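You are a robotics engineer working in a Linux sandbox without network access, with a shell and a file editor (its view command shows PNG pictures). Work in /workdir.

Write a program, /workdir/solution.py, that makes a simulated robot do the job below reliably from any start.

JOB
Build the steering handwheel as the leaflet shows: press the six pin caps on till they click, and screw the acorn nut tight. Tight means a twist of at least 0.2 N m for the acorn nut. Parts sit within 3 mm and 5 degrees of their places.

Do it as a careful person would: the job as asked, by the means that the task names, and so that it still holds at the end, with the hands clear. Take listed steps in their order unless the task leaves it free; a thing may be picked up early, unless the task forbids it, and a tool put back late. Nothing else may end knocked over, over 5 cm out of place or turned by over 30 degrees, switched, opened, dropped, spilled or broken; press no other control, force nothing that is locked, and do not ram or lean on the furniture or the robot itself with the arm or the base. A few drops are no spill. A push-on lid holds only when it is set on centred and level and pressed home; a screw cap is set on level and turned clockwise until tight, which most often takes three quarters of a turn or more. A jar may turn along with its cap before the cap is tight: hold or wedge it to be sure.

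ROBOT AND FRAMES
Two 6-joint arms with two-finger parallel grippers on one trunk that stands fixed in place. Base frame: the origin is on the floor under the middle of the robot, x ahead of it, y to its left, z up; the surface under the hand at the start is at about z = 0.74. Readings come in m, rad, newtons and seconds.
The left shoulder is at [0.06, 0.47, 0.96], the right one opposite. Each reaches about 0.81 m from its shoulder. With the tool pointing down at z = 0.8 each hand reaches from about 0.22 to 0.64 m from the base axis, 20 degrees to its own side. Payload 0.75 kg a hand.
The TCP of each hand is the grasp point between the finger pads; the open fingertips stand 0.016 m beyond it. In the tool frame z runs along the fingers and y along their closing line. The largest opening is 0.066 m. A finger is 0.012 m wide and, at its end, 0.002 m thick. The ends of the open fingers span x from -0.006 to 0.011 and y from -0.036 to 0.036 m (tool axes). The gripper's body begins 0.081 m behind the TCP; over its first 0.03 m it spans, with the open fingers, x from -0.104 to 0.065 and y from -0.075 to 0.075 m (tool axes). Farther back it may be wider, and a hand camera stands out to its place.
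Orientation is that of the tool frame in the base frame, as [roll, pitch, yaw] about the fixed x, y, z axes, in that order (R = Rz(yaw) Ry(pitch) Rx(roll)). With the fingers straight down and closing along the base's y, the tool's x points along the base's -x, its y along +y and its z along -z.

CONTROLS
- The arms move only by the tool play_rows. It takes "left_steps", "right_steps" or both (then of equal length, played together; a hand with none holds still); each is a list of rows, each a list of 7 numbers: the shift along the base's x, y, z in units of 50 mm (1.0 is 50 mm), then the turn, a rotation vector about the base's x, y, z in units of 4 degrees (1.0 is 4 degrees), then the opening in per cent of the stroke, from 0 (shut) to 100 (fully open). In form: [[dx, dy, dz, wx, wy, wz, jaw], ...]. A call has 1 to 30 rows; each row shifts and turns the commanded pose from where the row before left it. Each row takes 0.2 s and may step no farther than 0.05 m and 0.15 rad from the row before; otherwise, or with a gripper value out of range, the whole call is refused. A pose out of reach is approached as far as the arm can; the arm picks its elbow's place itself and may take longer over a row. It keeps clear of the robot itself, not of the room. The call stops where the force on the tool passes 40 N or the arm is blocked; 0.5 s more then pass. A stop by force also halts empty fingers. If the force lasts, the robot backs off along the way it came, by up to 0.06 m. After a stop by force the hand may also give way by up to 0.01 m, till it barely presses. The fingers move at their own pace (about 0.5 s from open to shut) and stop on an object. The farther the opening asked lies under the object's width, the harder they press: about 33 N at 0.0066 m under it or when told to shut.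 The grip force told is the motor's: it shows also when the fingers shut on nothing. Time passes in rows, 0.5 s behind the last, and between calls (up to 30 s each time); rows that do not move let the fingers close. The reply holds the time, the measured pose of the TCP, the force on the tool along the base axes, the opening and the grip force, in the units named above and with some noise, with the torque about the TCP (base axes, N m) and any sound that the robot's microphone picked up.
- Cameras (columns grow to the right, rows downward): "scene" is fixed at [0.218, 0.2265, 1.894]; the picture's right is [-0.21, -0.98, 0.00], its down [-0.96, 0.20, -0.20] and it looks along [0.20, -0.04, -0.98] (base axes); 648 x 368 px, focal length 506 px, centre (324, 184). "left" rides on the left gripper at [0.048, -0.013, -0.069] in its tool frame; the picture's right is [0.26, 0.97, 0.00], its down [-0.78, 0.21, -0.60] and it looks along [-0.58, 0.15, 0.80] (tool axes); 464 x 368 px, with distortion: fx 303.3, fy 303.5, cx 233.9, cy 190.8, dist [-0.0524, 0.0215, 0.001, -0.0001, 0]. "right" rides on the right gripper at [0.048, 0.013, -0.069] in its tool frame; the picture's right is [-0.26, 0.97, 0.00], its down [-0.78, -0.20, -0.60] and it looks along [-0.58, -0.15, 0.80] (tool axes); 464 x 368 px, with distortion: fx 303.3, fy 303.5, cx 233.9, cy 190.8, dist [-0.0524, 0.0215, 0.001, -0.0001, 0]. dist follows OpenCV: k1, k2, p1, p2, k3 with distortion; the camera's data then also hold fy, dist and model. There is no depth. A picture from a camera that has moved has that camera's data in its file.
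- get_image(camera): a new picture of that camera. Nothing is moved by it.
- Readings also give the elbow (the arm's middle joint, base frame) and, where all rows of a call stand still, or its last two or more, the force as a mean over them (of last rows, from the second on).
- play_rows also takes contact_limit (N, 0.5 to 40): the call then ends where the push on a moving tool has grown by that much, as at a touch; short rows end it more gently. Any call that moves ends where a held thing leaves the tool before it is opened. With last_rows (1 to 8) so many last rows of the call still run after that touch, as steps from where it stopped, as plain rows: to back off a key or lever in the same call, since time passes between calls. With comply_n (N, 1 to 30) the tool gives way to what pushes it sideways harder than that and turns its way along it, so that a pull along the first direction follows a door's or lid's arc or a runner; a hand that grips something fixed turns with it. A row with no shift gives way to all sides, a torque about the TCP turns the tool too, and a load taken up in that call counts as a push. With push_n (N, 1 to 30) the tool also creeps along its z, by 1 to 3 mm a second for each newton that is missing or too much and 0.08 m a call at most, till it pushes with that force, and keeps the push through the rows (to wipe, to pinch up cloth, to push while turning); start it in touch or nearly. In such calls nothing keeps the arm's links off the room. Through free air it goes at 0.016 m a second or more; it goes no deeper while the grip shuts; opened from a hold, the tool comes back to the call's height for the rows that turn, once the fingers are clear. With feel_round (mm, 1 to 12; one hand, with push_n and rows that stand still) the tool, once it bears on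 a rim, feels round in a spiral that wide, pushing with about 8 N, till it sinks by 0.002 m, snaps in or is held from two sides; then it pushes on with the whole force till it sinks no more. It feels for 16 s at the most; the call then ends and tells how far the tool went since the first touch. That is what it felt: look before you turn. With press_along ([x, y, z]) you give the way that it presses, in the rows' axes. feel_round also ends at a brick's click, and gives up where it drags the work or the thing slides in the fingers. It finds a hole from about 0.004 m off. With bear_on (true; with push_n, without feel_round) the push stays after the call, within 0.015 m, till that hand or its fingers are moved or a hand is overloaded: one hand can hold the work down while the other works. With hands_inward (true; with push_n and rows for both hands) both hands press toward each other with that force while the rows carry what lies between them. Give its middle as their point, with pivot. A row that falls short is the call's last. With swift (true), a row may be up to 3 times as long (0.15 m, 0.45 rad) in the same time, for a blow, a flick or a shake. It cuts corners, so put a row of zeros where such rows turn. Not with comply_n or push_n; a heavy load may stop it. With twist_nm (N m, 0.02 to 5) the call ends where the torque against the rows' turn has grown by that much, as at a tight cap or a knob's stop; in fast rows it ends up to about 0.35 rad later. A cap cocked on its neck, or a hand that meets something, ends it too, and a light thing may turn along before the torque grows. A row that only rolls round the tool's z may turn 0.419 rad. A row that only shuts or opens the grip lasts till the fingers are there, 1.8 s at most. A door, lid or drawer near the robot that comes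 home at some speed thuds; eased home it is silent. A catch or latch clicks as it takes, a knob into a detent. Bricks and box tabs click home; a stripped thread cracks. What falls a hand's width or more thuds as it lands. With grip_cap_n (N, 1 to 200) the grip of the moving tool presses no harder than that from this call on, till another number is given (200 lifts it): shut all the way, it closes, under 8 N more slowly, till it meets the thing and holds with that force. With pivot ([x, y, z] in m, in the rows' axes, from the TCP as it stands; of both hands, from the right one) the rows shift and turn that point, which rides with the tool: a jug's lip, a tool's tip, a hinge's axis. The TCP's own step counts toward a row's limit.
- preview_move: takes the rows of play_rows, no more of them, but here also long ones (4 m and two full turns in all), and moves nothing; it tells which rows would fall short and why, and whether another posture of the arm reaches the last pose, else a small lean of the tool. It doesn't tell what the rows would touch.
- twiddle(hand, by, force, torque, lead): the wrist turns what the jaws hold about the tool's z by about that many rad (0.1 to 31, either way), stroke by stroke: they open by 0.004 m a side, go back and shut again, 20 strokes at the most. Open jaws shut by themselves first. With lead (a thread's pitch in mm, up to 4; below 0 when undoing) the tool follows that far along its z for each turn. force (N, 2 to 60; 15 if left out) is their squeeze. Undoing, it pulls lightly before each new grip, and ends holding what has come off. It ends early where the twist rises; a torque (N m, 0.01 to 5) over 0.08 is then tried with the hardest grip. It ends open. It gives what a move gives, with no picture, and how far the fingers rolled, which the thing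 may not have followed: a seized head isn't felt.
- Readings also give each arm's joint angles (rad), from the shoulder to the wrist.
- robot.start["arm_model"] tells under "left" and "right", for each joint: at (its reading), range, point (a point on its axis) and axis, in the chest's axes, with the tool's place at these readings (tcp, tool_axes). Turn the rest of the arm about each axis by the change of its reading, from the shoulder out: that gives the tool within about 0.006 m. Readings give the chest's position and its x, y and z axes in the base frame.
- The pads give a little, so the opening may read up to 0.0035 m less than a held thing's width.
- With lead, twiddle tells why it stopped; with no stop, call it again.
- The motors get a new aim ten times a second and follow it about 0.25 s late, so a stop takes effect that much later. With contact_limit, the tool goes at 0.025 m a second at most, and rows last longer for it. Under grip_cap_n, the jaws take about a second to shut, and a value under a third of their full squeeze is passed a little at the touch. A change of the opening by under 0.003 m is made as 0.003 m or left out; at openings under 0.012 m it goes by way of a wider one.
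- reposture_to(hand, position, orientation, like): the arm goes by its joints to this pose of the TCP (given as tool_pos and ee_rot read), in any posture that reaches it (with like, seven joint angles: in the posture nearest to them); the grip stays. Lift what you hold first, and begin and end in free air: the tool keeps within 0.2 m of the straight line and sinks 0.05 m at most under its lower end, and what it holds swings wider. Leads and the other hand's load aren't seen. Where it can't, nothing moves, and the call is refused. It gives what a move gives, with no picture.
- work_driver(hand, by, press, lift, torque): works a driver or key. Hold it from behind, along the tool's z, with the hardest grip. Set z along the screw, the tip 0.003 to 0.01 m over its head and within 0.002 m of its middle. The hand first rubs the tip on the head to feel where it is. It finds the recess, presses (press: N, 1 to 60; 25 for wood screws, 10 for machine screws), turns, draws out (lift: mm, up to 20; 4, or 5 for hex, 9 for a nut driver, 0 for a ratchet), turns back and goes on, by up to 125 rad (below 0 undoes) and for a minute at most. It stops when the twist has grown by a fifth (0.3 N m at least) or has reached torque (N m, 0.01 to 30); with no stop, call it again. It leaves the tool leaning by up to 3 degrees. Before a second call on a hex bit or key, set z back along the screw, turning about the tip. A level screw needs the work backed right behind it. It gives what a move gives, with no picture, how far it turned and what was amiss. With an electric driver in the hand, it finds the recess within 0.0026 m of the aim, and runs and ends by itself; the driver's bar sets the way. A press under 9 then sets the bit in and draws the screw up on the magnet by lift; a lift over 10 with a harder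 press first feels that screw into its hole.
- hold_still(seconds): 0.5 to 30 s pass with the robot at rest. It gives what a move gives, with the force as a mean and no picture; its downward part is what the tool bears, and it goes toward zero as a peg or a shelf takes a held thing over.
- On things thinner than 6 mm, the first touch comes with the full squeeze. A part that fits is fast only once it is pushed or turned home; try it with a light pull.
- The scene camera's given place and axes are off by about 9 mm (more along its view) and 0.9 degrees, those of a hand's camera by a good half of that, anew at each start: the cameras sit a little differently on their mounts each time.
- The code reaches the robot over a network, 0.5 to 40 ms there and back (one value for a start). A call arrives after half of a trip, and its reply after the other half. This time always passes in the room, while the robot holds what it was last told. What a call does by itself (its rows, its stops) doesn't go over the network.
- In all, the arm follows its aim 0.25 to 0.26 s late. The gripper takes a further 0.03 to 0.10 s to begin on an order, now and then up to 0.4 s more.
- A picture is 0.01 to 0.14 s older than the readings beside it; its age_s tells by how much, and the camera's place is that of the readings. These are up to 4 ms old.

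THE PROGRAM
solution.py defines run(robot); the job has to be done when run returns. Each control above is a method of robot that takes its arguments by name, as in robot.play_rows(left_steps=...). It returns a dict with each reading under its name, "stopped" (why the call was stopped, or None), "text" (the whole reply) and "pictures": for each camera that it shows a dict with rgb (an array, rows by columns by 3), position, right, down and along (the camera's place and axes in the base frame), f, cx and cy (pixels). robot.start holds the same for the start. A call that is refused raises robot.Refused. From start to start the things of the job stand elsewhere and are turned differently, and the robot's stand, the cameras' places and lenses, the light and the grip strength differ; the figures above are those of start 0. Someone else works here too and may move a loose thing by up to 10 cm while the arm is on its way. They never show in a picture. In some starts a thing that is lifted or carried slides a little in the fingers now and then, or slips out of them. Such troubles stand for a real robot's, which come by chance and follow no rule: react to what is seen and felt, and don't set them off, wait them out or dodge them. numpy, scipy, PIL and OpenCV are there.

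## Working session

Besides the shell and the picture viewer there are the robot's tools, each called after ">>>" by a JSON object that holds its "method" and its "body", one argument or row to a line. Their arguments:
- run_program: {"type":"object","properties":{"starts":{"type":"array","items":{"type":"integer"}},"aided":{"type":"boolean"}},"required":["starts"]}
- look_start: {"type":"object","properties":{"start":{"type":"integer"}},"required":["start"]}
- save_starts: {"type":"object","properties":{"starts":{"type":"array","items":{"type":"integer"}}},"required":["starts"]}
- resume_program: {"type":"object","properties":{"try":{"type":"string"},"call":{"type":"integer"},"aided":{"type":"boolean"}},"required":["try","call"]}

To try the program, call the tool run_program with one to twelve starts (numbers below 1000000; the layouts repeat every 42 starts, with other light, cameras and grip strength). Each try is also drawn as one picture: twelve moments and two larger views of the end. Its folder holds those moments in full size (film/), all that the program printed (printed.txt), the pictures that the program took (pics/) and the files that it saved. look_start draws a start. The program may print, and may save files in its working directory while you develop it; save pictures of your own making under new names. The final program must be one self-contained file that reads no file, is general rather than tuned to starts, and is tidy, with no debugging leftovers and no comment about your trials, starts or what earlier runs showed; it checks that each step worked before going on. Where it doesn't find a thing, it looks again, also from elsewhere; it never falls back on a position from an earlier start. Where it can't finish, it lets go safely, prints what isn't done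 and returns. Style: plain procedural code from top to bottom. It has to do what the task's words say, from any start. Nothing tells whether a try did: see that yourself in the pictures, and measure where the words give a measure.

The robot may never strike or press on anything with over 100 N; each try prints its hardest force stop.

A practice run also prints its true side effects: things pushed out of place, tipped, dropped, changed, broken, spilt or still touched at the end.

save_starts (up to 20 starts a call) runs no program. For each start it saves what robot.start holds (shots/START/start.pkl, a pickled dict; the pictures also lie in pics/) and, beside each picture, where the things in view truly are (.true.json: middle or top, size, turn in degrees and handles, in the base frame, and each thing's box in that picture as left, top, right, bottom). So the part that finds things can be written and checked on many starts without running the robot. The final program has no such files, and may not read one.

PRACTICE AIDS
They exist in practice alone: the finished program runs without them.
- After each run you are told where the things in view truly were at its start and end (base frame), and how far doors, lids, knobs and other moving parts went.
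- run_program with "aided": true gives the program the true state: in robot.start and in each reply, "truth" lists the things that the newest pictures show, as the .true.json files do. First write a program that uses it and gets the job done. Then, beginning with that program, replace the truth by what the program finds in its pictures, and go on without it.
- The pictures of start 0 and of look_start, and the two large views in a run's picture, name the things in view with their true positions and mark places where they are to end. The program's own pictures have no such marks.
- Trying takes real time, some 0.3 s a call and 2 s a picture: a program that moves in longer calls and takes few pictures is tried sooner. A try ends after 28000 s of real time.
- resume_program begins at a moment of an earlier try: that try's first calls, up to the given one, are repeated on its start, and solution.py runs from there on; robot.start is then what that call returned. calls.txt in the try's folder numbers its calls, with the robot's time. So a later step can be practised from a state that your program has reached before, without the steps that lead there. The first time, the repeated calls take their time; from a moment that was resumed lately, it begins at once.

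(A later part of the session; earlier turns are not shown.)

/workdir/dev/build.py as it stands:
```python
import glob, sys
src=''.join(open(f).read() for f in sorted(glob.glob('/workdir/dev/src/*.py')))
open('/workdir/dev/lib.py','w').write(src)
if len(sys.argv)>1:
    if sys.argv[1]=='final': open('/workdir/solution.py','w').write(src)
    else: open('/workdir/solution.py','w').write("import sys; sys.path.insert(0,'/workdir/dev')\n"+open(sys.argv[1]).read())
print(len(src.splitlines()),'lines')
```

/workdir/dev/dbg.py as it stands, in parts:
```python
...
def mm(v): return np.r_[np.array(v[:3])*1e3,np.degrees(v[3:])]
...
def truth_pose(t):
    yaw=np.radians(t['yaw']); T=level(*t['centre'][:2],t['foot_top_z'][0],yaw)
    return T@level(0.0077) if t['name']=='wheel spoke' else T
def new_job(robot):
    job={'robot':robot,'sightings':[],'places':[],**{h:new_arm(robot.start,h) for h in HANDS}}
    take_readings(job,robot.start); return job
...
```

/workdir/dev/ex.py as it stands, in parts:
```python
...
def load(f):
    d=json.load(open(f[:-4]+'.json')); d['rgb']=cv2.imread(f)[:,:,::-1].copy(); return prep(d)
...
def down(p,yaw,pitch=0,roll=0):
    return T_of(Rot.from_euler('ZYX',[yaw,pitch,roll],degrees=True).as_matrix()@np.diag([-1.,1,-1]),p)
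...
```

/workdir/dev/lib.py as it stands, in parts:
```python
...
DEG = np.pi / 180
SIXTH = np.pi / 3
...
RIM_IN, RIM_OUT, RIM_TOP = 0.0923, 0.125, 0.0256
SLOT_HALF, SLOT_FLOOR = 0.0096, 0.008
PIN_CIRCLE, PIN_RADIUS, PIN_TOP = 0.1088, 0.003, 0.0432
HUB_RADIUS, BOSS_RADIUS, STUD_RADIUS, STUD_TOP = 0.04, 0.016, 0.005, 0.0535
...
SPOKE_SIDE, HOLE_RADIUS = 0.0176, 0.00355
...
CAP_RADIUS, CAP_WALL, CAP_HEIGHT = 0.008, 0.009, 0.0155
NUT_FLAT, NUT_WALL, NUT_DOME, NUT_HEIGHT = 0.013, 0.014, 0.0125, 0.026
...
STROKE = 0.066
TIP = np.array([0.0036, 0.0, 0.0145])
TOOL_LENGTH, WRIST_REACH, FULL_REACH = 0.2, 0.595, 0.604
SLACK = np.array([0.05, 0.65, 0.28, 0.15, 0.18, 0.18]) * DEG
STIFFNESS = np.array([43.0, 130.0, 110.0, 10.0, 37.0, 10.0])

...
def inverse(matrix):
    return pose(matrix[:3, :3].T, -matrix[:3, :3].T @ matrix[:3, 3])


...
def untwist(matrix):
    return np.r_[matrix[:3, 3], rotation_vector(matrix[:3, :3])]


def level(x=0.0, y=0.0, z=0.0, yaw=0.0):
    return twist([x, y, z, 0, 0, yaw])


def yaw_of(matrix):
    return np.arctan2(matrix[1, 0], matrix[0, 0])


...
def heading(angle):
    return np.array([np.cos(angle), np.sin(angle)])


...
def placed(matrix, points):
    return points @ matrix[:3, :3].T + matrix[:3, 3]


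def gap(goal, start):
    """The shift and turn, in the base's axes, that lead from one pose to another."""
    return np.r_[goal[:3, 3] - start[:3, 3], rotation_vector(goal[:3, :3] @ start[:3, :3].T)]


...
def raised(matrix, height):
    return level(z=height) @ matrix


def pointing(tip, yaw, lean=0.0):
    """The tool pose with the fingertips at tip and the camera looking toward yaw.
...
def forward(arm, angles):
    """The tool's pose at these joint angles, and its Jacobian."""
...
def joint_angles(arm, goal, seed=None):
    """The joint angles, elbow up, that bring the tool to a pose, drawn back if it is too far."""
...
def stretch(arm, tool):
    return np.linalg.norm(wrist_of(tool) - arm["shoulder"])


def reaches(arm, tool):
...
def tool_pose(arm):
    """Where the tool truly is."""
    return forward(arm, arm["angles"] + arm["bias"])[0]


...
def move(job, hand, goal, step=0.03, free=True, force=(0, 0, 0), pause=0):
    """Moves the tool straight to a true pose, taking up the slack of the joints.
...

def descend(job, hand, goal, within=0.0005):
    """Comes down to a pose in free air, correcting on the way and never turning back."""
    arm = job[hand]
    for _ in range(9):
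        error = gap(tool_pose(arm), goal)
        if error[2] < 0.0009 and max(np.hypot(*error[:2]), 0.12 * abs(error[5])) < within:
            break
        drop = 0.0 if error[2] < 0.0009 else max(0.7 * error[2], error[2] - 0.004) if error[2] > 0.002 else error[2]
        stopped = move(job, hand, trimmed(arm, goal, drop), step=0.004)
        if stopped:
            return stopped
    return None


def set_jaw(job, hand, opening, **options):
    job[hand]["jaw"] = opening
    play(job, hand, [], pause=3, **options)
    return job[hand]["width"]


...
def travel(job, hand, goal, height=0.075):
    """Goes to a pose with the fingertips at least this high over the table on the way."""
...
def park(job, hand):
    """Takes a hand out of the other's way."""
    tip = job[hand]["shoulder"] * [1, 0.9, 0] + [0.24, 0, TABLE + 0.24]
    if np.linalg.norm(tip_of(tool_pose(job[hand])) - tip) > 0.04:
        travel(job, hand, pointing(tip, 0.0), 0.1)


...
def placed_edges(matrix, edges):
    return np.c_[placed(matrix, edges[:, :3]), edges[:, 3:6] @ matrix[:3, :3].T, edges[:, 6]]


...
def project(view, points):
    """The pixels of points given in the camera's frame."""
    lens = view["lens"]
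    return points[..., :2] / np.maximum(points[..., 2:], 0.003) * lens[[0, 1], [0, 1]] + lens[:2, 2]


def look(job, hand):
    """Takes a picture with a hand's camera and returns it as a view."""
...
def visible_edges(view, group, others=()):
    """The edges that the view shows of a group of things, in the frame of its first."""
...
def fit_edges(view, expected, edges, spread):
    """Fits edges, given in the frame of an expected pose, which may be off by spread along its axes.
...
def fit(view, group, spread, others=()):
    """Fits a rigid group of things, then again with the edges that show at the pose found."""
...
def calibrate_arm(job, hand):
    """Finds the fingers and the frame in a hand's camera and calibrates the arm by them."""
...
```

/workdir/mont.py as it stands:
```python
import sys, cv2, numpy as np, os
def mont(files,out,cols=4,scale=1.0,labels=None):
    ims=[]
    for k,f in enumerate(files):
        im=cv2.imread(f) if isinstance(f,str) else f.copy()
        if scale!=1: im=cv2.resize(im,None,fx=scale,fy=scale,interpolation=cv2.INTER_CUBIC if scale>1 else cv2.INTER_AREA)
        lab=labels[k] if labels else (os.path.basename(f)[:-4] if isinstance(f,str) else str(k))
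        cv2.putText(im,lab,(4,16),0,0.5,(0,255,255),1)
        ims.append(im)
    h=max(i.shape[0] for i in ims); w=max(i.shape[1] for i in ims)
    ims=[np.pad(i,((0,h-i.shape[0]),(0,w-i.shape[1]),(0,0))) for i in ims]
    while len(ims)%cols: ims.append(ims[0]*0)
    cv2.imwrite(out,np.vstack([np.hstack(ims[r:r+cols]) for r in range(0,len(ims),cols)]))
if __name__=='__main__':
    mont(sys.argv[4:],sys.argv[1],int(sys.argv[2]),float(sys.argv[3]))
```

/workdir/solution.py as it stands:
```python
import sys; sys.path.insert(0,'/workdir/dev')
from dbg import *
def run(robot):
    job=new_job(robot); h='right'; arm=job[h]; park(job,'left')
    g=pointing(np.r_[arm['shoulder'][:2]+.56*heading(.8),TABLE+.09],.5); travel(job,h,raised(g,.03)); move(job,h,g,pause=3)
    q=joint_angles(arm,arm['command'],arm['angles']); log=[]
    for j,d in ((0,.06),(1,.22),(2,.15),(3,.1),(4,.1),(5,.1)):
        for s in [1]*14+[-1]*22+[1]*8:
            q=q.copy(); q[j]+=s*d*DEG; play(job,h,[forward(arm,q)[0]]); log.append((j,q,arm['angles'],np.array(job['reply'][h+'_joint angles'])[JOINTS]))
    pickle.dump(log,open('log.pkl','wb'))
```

View /workdir/tmp/a.png

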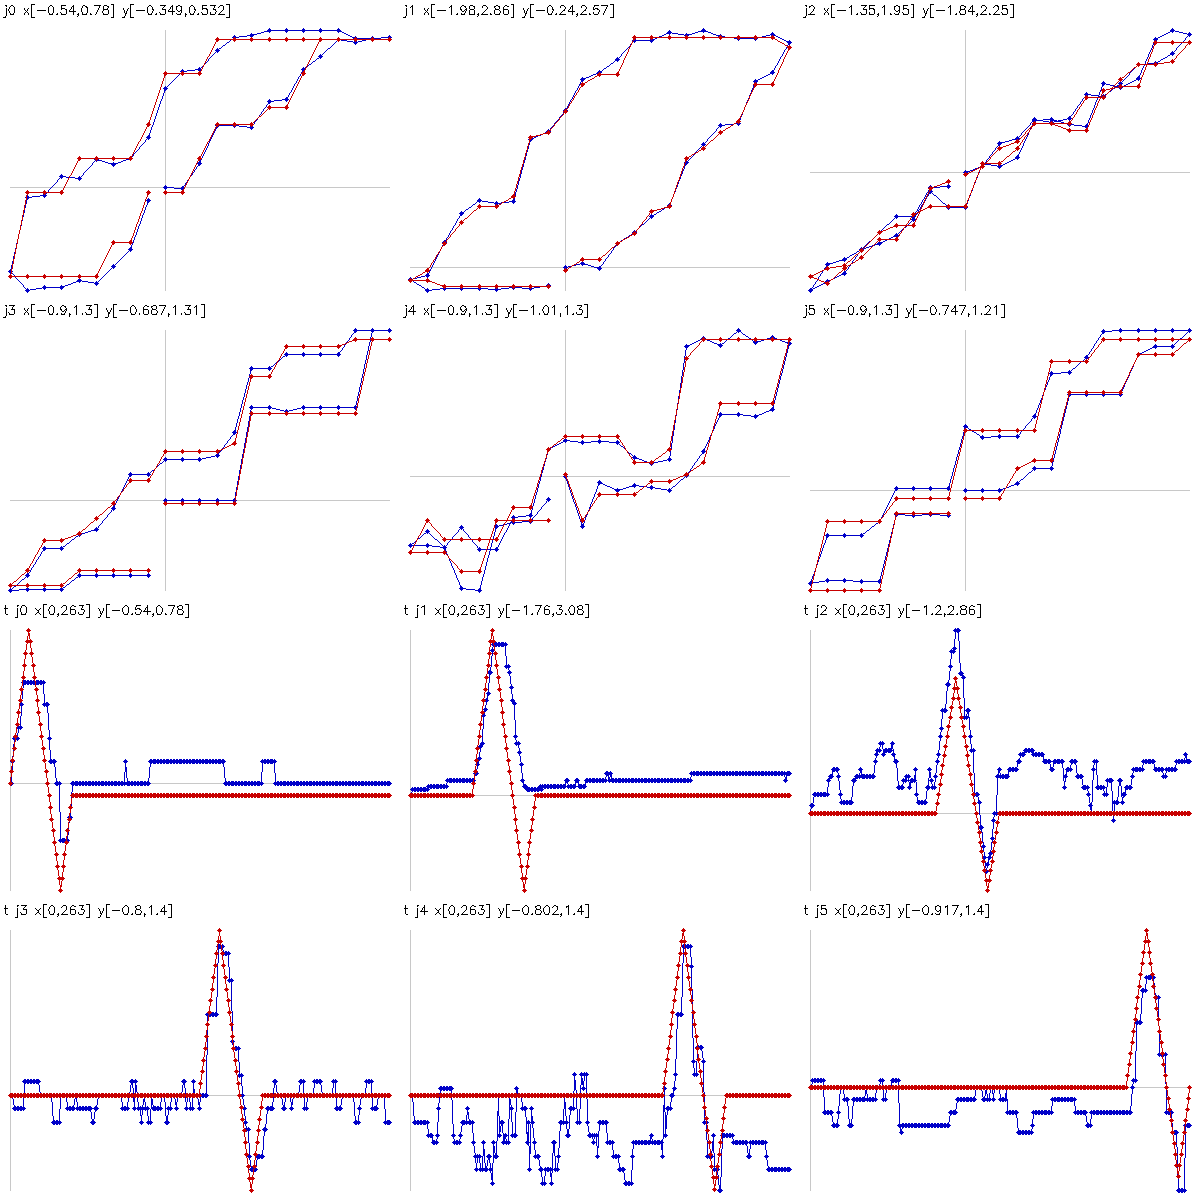

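```bash
cd /workdir/dev; cat > t22.py <<'E'
from dbg import *
job=pickle.load(open('/workdir/runs/009_start1/job1.pkl','rb')); arm=job['right']
L=pickle.load(open('/workdir/runs/009_start1/press.pkl','rb'))
for l in L[:6]:
    qc=joint_angles(arm,l['cmd'],l['q']); T,J=forward(arm,l['q']); r=l['r']
    w=np.r_[r['right_ft_force'],r['right_torque']]
    print(l['F'],'dq',np.degrees(qc-l['q']),'tau',-J.T@w,'dz %.1f'%(1e3*gap(l['cmd'],T)[2]),'lever',J[2,1:3])
print([k for k in r])
E
python t22.py
```

```text
0 dq [ 0.46  0.79 -1.45 -1.04  0.53  1.55] tau [-0.01 -0.02 -0.75 -0.01 -0.45 -0.02] dz -0.3 lever [-0.47 -0.25]
2 dq [ 0.51  0.89 -0.68 -1.31 -0.05  1.29] tau [-0.26  2.8   0.2  -0.07 -0.77 -0.01] dz -4.4 lever [-0.47 -0.25]
4 dq [ 0.5   0.63  0.12 -1.26 -0.38  0.97] tau [ 0.33  5.2   3.43  0.11  0.52 -0.06] dz -5.5 lever [-0.47 -0.25]
8 dq [ 0.46  1.16  0.22 -1.    0.29  0.88] tau [ 0.22  6.45  4.89  0.11  1.05 -0.05] dz -10.4 lever [-0.47 -0.25]
12 dq [ 0.5   3.13  0.1  -1.07  0.95  1.17] tau [ 0.53 11.59  7.02  0.31  0.84  0.01] dz -25.8 lever [-0.47 -0.25]
16 dq [ 0.4   3.82  0.81 -0.68  0.77  1.21] tau [ 0.2  14.75  9.01  0.24  1.14  0.03] dz -34.0 lever [-0.47 -0.25]
['stopped', 'text', 'time', 'left_tool_pos', 'left_ee_rot', 'left_ft_force', 'left_mean force', 'left_torque', 'left_width', 'left_gripper_force', 'left_joint angles', 'left_elbow', 'right_tool_pos', 'right_ee_rot', 'right_ft_force', 'right_mean force', 'right_torque', 'right_width', 'right_gripper_force', 'right_joint angles', 'right_elbow', "right joints allow a turn about the tool's z of", 'chest position', 'chest axes', 'truth', 'pictures']
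```

```bash
cd /workdir/dev; python - <<'E'
s=open('src/00_head.py').read()
s=s.replace('[0.05, 0.65, 0.28, 0.15, 0.18, 0.18]','[0.1, 0.8, 0.1, 0.12, 0.1, 0.15]').replace('[43.0, 130.0, 110.0, 10.0, 37.0, 10.0]','[43.0, 265.0, 227.0, 10.0, 37.0, 10.0]').replace('0.0, 0.0145])','0.0, 0.015])')
open('src/00_head.py','w').write(s)
s=open('src/20_arm.py').read()
s=s.replace('def descend(job, hand, goal, within=0.0005):','def descend(job, hand, goal, within=0.0007):').replace('for _ in range(9):','for _ in range(7):')
open('src/20_arm.py','w').write(s)
E
cat > src/70_handling.py <<'E'


# ---------------------------------------------------------------- picking and placing

# Across the fingers, and the fingertips' height over the part's underside.
GRIP_WIDTH = {"spoke": SPOKE_SIDE, "cap": 2 * CAP_RADIUS, "nut": 2 * NUT_FLAT, "plate": 2 * BOSS_RADIUS,
              "ring": RIM_OUT - RIM_IN, "frame": RIM_OUT - RIM_IN}
GRIP_HEIGHT = {"spoke": 0.0085, "cap": 0.0025, "nut": 0.004, "plate": 0.007, "ring": -0.001, "frame": 0.012}
ROUND = ("cap", "plate")


def grip_pose(kind, yaw, lean):
    """The tool's pose in the frame of the part that it grips."""
    spot = np.zeros(2)
    if kind == "spoke":
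        spot = 0.009 * heading(yaw)
    return pointing(np.r_[spot, GRIP_HEIGHT[kind] + 0.004 * abs(np.sin(lean))], yaw, lean)


def wheel_parts(job):
    """The frame and all that has been fitted to it."""
    fitted = [thing for thing in job["things"] if thing.get("seat") is not None]
    for thing in fitted:
        thing["pose"] = job["frame"]["pose"] @ thing["seat"]
    return [job["frame"]] + fitted


def neighbours(job, group):
    """The other things that may hide a group from a camera."""
    near = [thing for thing in job["things"] + [job["frame"]]
            if np.linalg.norm(gap(thing["pose"], group[0]["pose"])[:2]) < 0.27]
    return [thing for thing in near if not any(thing is member for member in group)]


def track(job, view, thing, shift, turn):
    """Fits a lying part near where it is thought to be. Returns whether it is there."""
    turn = 0 if thing["kind"] in ROUND else turn
    found = fit(view, [thing], (shift, shift, 0.001, 0.2 * DEG, 0.2 * DEG, turn), neighbours(job, [thing]))
    if found["share"] > 0.5:
        thing["pose"] = level(*found["pose"][:3, 3], yaw_of(found["pose"]))
    return found["share"] > 0.5


def track_wheel(job, view, shift, turn):
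    group = wheel_parts(job)
    found = fit(view, group, (shift, shift, 0.0007, 0.1 * DEG, 0.1 * DEG, turn), neighbours(job, group))
    if found["share"] > 0.55 and found["matched"] > 60:
        job["frame"]["pose"] = level(*found["pose"][:3, 3], yaw_of(found["pose"]))
    return found["share"] > 0.55 and found["matched"] > 60


def track_held(job, view, shift, turn):
    """Fits the part in the hand, which may have slid along the pads or swung between them."""
    arm = job[view["hand"]]
    thing = arm["held"]
    thing["pose"] = view["tool"] @ arm["hold"]
    pads = view["tool"] @ level(*TIP - [0, 0, 0.004])
    edges = placed_edges(inverse(pads) @ thing["pose"], visible_edges(view, [thing]))
    found = fit_edges(view, pads, edges, np.array([shift, 0.0004, shift, 0.3 * DEG, turn, 0.3 * DEG]))
    if found["share"] > 0.5:
        thing["pose"] = found["pose"] @ inverse(pads) @ thing["pose"]
        arm["hold"] = inverse(view["tool"]) @ thing["pose"]
    return found["share"] > 0.5


def pick(job, hand, thing, grip):
    """Picks a part up by a grip, looking at it on the way down."""
    arm, width = job[hand], GRIP_WIDTH[thing["kind"]]
    arm["jaw"] = STROKE
    travel(job, hand, raised(thing["pose"] @ grip, 0.06))
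    if not track(job, look(job, hand), thing, 0.004, 3 * DEG):
        return False
    arm["jaw"] = width + 0.014
    descend(job, hand, raised(thing["pose"] @ grip, 0.024), 0.002)
    if not track(job, look(job, hand), thing, 0.001, 1 * DEG):
        return False
    descend(job, hand, thing["pose"] @ grip, 0.001)
    set_jaw(job, hand, 0)
    if not width - 0.004 < arm["width"] < width + 0.002:
        return False
    tool = tool_pose(arm)
    hold = inverse(tool) @ thing["pose"]
    arm["held"], arm["hold"] = thing, hold
    move(job, hand, raised(tool, 0.04), step=0.01)
    return track_held(job, look(job, hand), 0.001, 1.5 * DEG)


def held_pose(arm):
    return tool_pose(arm) @ arm["hold"]
E
cat >> dbg.py <<'E'
KIND={'wheel spoke':'spoke','pin cap':'cap','acorn nut':'nut','hub plate':'plate','face ring':'ring'}
def cheat(job,tr):
    job['frame']={'kind':'frame','pose':job['places'][-1].copy()}
    job['things']=[{'kind':KIND[t['name']],'pose':truth_pose(t)} for t in tr if t['name'] in KIND]
FITS=[]
def spy():
    f0=lib.fit_edges; f1=lib.fit
    def fe(view,expected,edges,spread):
        r=f0(view,expected,edges,spread)
        if sys._getframe(1).f_code.co_name!='fit': note(view,expected,edges,r,sys._getframe(1).f_code.co_name)
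        return r
    def ff(view,group,spread,others=()):
        r=f1(view,group,spread,others); sh=r['pose']@inverse(group[0]['pose'])
        note(view,group[0]['pose'],visible_edges(view,[{**t,'pose':sh@t['pose']} for t in group],others),r,sys._getframe(1).f_code.co_name+' '+group[0]['kind']); return r
    def note(view,expected,e,r,name):
        uv=project(view,placed(inverse(view['pose'])@r['pose'],e[:,:3])); im=np.clip(view['image'][:,:,::-1],0,255).astype(np.uint8).copy()
        for u in uv: cv2.circle(im,tuple(np.round(u).astype(int)),0,(0,255,0),-1)
        d=mm(untwist(inverse(expected)@r['pose']))
        cv2.putText(im,'%d %s %s q%.2f n%d'%(len(FITS),name,view['hand'][0],r['share'],r['matched']),(3,348),0,.45,(0,255,255)); cv2.putText(im,' '.join('%.1f'%x for x in d),(3,364),0,.45,(0,255,255))
        import os; os.makedirs('fits',exist_ok=True); cv2.imwrite('fits/%03d.jpg'%len(FITS),im,[1,95]); FITS.append((name,r['share'],r['matched'],d))
    lib.fit_edges=fe; lib.fit=ff
E
cat > p3.py <<'E'
from dbg import *
def run(robot):
    job=new_job(robot); h='right'; arm=job[h]
    print(calibrate_arm(job,h)); cheat(job,robot.start['truth']); spy()
    spokes=sorted([t for t in job['things'] if t['kind']=='spoke'],key=lambda t:t['pose'][0,3])
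    for k,th in zip((0,2,4,1,3),spokes):
        seat=level(yaw=k*SIXTH)@level(PIN_CIRCLE,0,SLOT_FLOOR); best=[]
        for lean in (0,10,20,30):
            for yaw in (0,np.pi):
                g=grip_pose('spoke',yaw,lean*DEG); P=[th['pose']@g,raised(job['frame']['pose']@seat@g,.04)]
                if all(reaches(arm,p) for p in P): best.append((lean+1500*max(0,stretch(arm,P[1])-.565),lean,yaw,g))
        if not best: print('none'); continue
        _,lean,yaw,g=min(best,key=lambda b:b[0]); ok=pick(job,h,th,g); print(k,'lean',lean,yaw,ok,arm['width'],mm(gap(g@arm['hold'],np.eye(4))))
        if not ok: set_jaw(job,h,.04); move(job,h,raised(tool_pose(arm),.05)); continue
        goal=lambda z:raised(job['frame']['pose']@seat@inverse(arm['hold']),z); rel=lambda:mm(untwist(inverse(job['frame']['pose']@seat)@held_pose(arm)))
        E=PIN_TOP-SLOT_FLOOR
        travel(job,h,goal(E+.03)); descend(job,h,goal(E+.01),.002); v=look(job,h); track_held(job,v,.0005,1*DEG); track_wheel(job,v,.001,.5*DEG)
        descend(job,h,goal(E+.003)); print(' hover',rel())
        for z in (E-.005,.021,.011):
            move(job,h,goal(z),step=.003,free=False); print(' z%.0f'%(z*1e3),rel(),job['reply']['right_ft_force'])
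        set_jaw(job,h,.028); print(job['reply'].get('sound')); move(job,h,raised(tool_pose(arm),.06),step=.01); arm['held']=None; set_jaw(job,h,STROKE)
        th['seat']=seat; wheel_parts(job); v=look(job,h); r=lib.fit(v,[th],(.001,.001,.003,.02,.03,.01),neighbours(job,[th])); print(' seated',r['share'],mm(untwist(inverse(th['pose'])@r['pose'])))
    park(job,h)
E
python build.py p3.py
```

```text
945 lines
```

>>> {"method": "run_program", "body": {
  "starts": [1],
  "aided": true
}}

```text
start 1: the program ran to its end; ended at 168 s after 120 calls; force stops 0; side effects: none; picture: runs/011_start1/film.png
truly, at the start (base frame, m): wheel frame middle [0.475, -0.08, 0.767], turned -90.0 degrees; wheel spoke middle [0.385, -0.423, 0.749], turned -89.0 degrees; wheel spoke middle [0.301, -0.405, 0.749], turned 82.0 degrees; wheel spoke middle [0.42, -0.446, 0.749], turned -90.0 degrees; wheel spoke middle [0.48, -0.377, 0.749], turned -88.0 degrees; wheel spoke middle [0.537, -0.372, 0.749], turned -92.0 degrees; wheel spoke middle [0.593, -0.418, 0.749], turned -81.0 degrees; face ring middle [0.496, 0.237, 0.758], turned -89.0 degrees; hub plate middle [0.322, -0.262, 0.748], turned -91.0 degrees; pin cap middle [0.464, 0.082, 0.748], turned 47.0 degrees; pin cap middle [0.453, 0.439, 0.748], turned -80.0 degrees; pin cap middle [0.327, 0.333, 0.748], turned -135.0 degrees; pin cap middle [0.322, 0.438, 0.748], turned 44.0 degrees; pin cap middle [0.323, 0.214, 0.748], turned 68.0 degrees; pin cap middle [0.307, -0.047, 0.748], turned -30.0 degrees; acorn nut middle [0.315, 0.066, 0.753], turned -111.0 degrees
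truly, at the end (base frame, m): wheel frame middle [0.475, -0.079, 0.767], turned -91.0 degrees; wheel spoke middle [0.35, -0.462, 0.749], turned -89.0 degrees; wheel spoke middle [0.3, -0.405, 0.749], turned 83.0 degrees; wheel spoke middle [0.387, -0.129, 0.757], turned -151.0 degrees; wheel spoke middle [0.48, -0.377, 0.749], turned -88.0 degrees; wheel spoke middle [0.388, -0.028, 0.757], turned 150.0 degrees; wheel spoke middle [0.593, -0.418, 0.749], turned -81.0 degrees; face ring middle [0.496, 0.237, 0.758], turned -89.0 degrees; hub plate middle [0.322, -0.262, 0.748], turned -91.0 degrees; pin cap middle [0.464, 0.082, 0.748], turned 47.0 degrees; pin cap middle [0.453, 0.439, 0.748], turned -80.0 degrees; pin cap middle [0.327, 0.333, 0.748], turned -135.0 degrees; pin cap middle [0.322, 0.438, 0.748], turned 44.0 degrees; pin cap middle [0.323, 0.214, 0.748], turned 68.0 degrees; pin cap middle [0.307, -0.047, 0.748], turned -30.0 degrees; acorn nut middle [0.315, 0.066, 0.753], turned -111.0 degrees
True
0 lean 30 0 False 0.0173 [ 0.48 -1.17  0.68 -1.68 -0.12  0.02]
2 lean 30 0 False 0.032 [ 0.48 -1.17  0.68 -1.68 -0.12  0.02]
4 lean 0 0 True 0.0173 [-0.24  0.72  0.55  1.99 -0.57  0.32]
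 hover [-0.46 -0.05 38.69  0.23 -0.48  0.1 ]
 z30 [-0.77  0.11 31.61  0.09 -0.01 -0.06] [1.3, -0.5, 1.8]
 z21 [-0.72  0.1  22.51 -0.01 -0.    0.02] [1.0, -1.5, 0.9]
 z11 [-0.74  0.18 12.49  0.01  0.01  0.21] [0.7, 0.2, 2.0]
None
 seated 0.7009345794392523 [ 0.06 -0.62  1.19 -0.44 -0.75  0.22]
1 lean 30 0 False 0.066 [  4.97   0.72  -1.01   1.86 -30.56   0.83]
3 lean 0 0 True 0.0173 [-0.69  0.95  1.12  2.29  1.    0.04]
 hover [-0.07  1.14 36.64  1.52  0.02  0.07]
 z30 [ 0.05 -1.47 35.5  -0.07  0.03 -0.27] [-0.1, 0.6, 4.0]
 z21 [-0.04 -0.88 23.06 -0.31  0.05 -0.06] [1.1, 0.8, 0.7]
 z11 [ 0.05 -0.77 13.95 -0.37  0.07 -0.1 ] [0.9, -0.1, 1.0]
None
 seated 0.8076923076923077 [-0.03 -1.41 -0.02 -0.83 -1.1   0.02]
```

```bash
cd /workdir; cut -c1-200 runs/011_start1/printed.txt | head -16; python mont.py tmp/a.png 4 1 runs/011_start1/fits/00*.jpg runs/011_start1/fits/01[01].jpg
```

```text
True
0 lean 30 0 False 0.0173 [ 0.48 -1.17  0.68 -1.68 -0.12  0.02]
2 lean 30 0 False 0.032 [ 0.48 -1.17  0.68 -1.68 -0.12  0.02]
4 lean 0 0 True 0.0173 [-0.24  0.72  0.55  1.99 -0.57  0.32]
 hover [-0.46 -0.05 38.69  0.23 -0.48  0.1 ]
 z30 [-0.77  0.11 31.61  0.09 -0.01 -0.06] [1.3, -0.5, 1.8]
 z21 [-0.72  0.1  22.51 -0.01 -0.    0.02] [1.0, -1.5, 0.9]
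 z11 [-0.74  0.18 12.49  0.01  0.01  0.21] [0.7, 0.2, 2.0]
None
 seated 0.7009345794392523 [ 0.06 -0.62  1.19 -0.44 -0.75  0.22]
1 lean 30 0 False 0.066 [  4.97   0.72  -1.01   1.86 -30.56   0.83]
3 lean 0 0 True 0.0173 [-0.69  0.95  1.12  2.29  1.    0.04]
 hover [-0.07  1.14 36.64  1.52  0.02  0.07]
 z30 [ 0.05 -1.47 35.5  -0.07  0.03 -0.27] [-0.1, 0.6, 4.0]
 z21 [-0.04 -0.88 23.06 -0.31  0.05 -0.06] [1.1, 0.8, 0.7]
 z11 [ 0.05 -0.77 13.95 -0.37  0.07 -0.1 ] [0.9, -0.1, 1.0]
```

View /workdir/tmp/a.png

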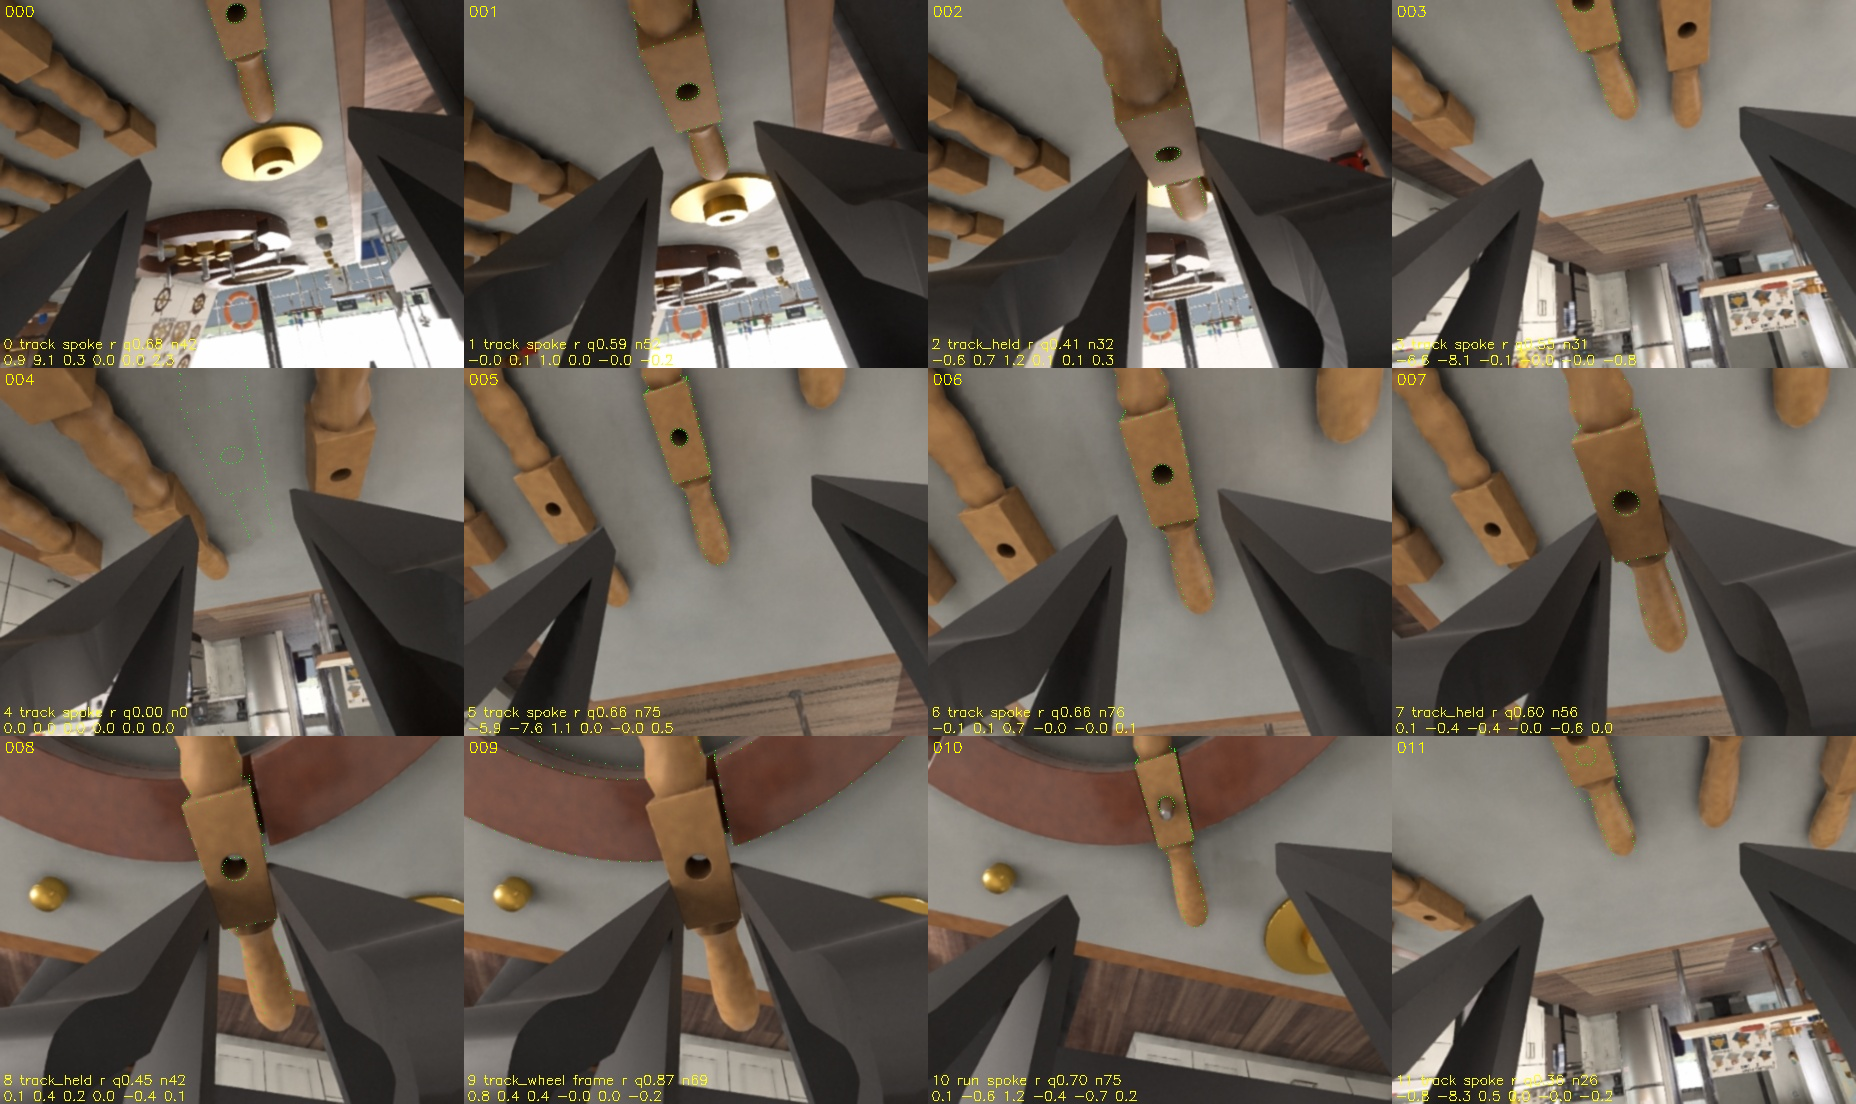

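```bash
cd /workdir; ls; ls dev dev/src; wc -l dev/src/*.py; cat dev/build.py
```

```text
__pycache__
dev
mont.py
pics
runs
shots
solution.py
start0
tmp
truthlib.py
dev:
__pycache__
build.py
dbg.py
ex.py
lib.py
p1.py
p2.py
p3.py
plt.py
src
t1.py
t10.py
t11.py
t12.py
t13.py
t14.py
t15.py
t16.py
t17.py
t18.py
t19.py
t2.py
t20.py
t21.py
t22.py
t3.py
t4.py
t5.py
t6.py
t7.py
t8.py
t9.py

dev/src:
00_head.py
10_geometry.py
20_arm.py
30_shapes.py
40_vision.py
50_colour.py
55_calibration.py
70_handling.py
   34 dev/src/00_head.py
   82 dev/src/10_geometry.py
  195 dev/src/20_arm.py
  164 dev/src/30_shapes.py
  164 dev/src/40_vision.py
   75 dev/src/50_colour.py
  142 dev/src/55_calibration.py
   89 dev/src/70_handling.py
  945 total
import glob, sys
src=''.join(open(f).read() for f in sorted(glob.glob('/workdir/dev/src/*.py')))
open('/workdir/dev/lib.py','w').write(src)
if len(sys.argv)>1:
    if sys.argv[1]=='final': open('/workdir/solution.py','w').write(src)
    else: open('/workdir/solution.py','w').write("import sys; sys.path.insert(0,'/workdir/dev')\n"+open(sys.argv[1]).read())
print(len(src.splitlines()),'lines')
```

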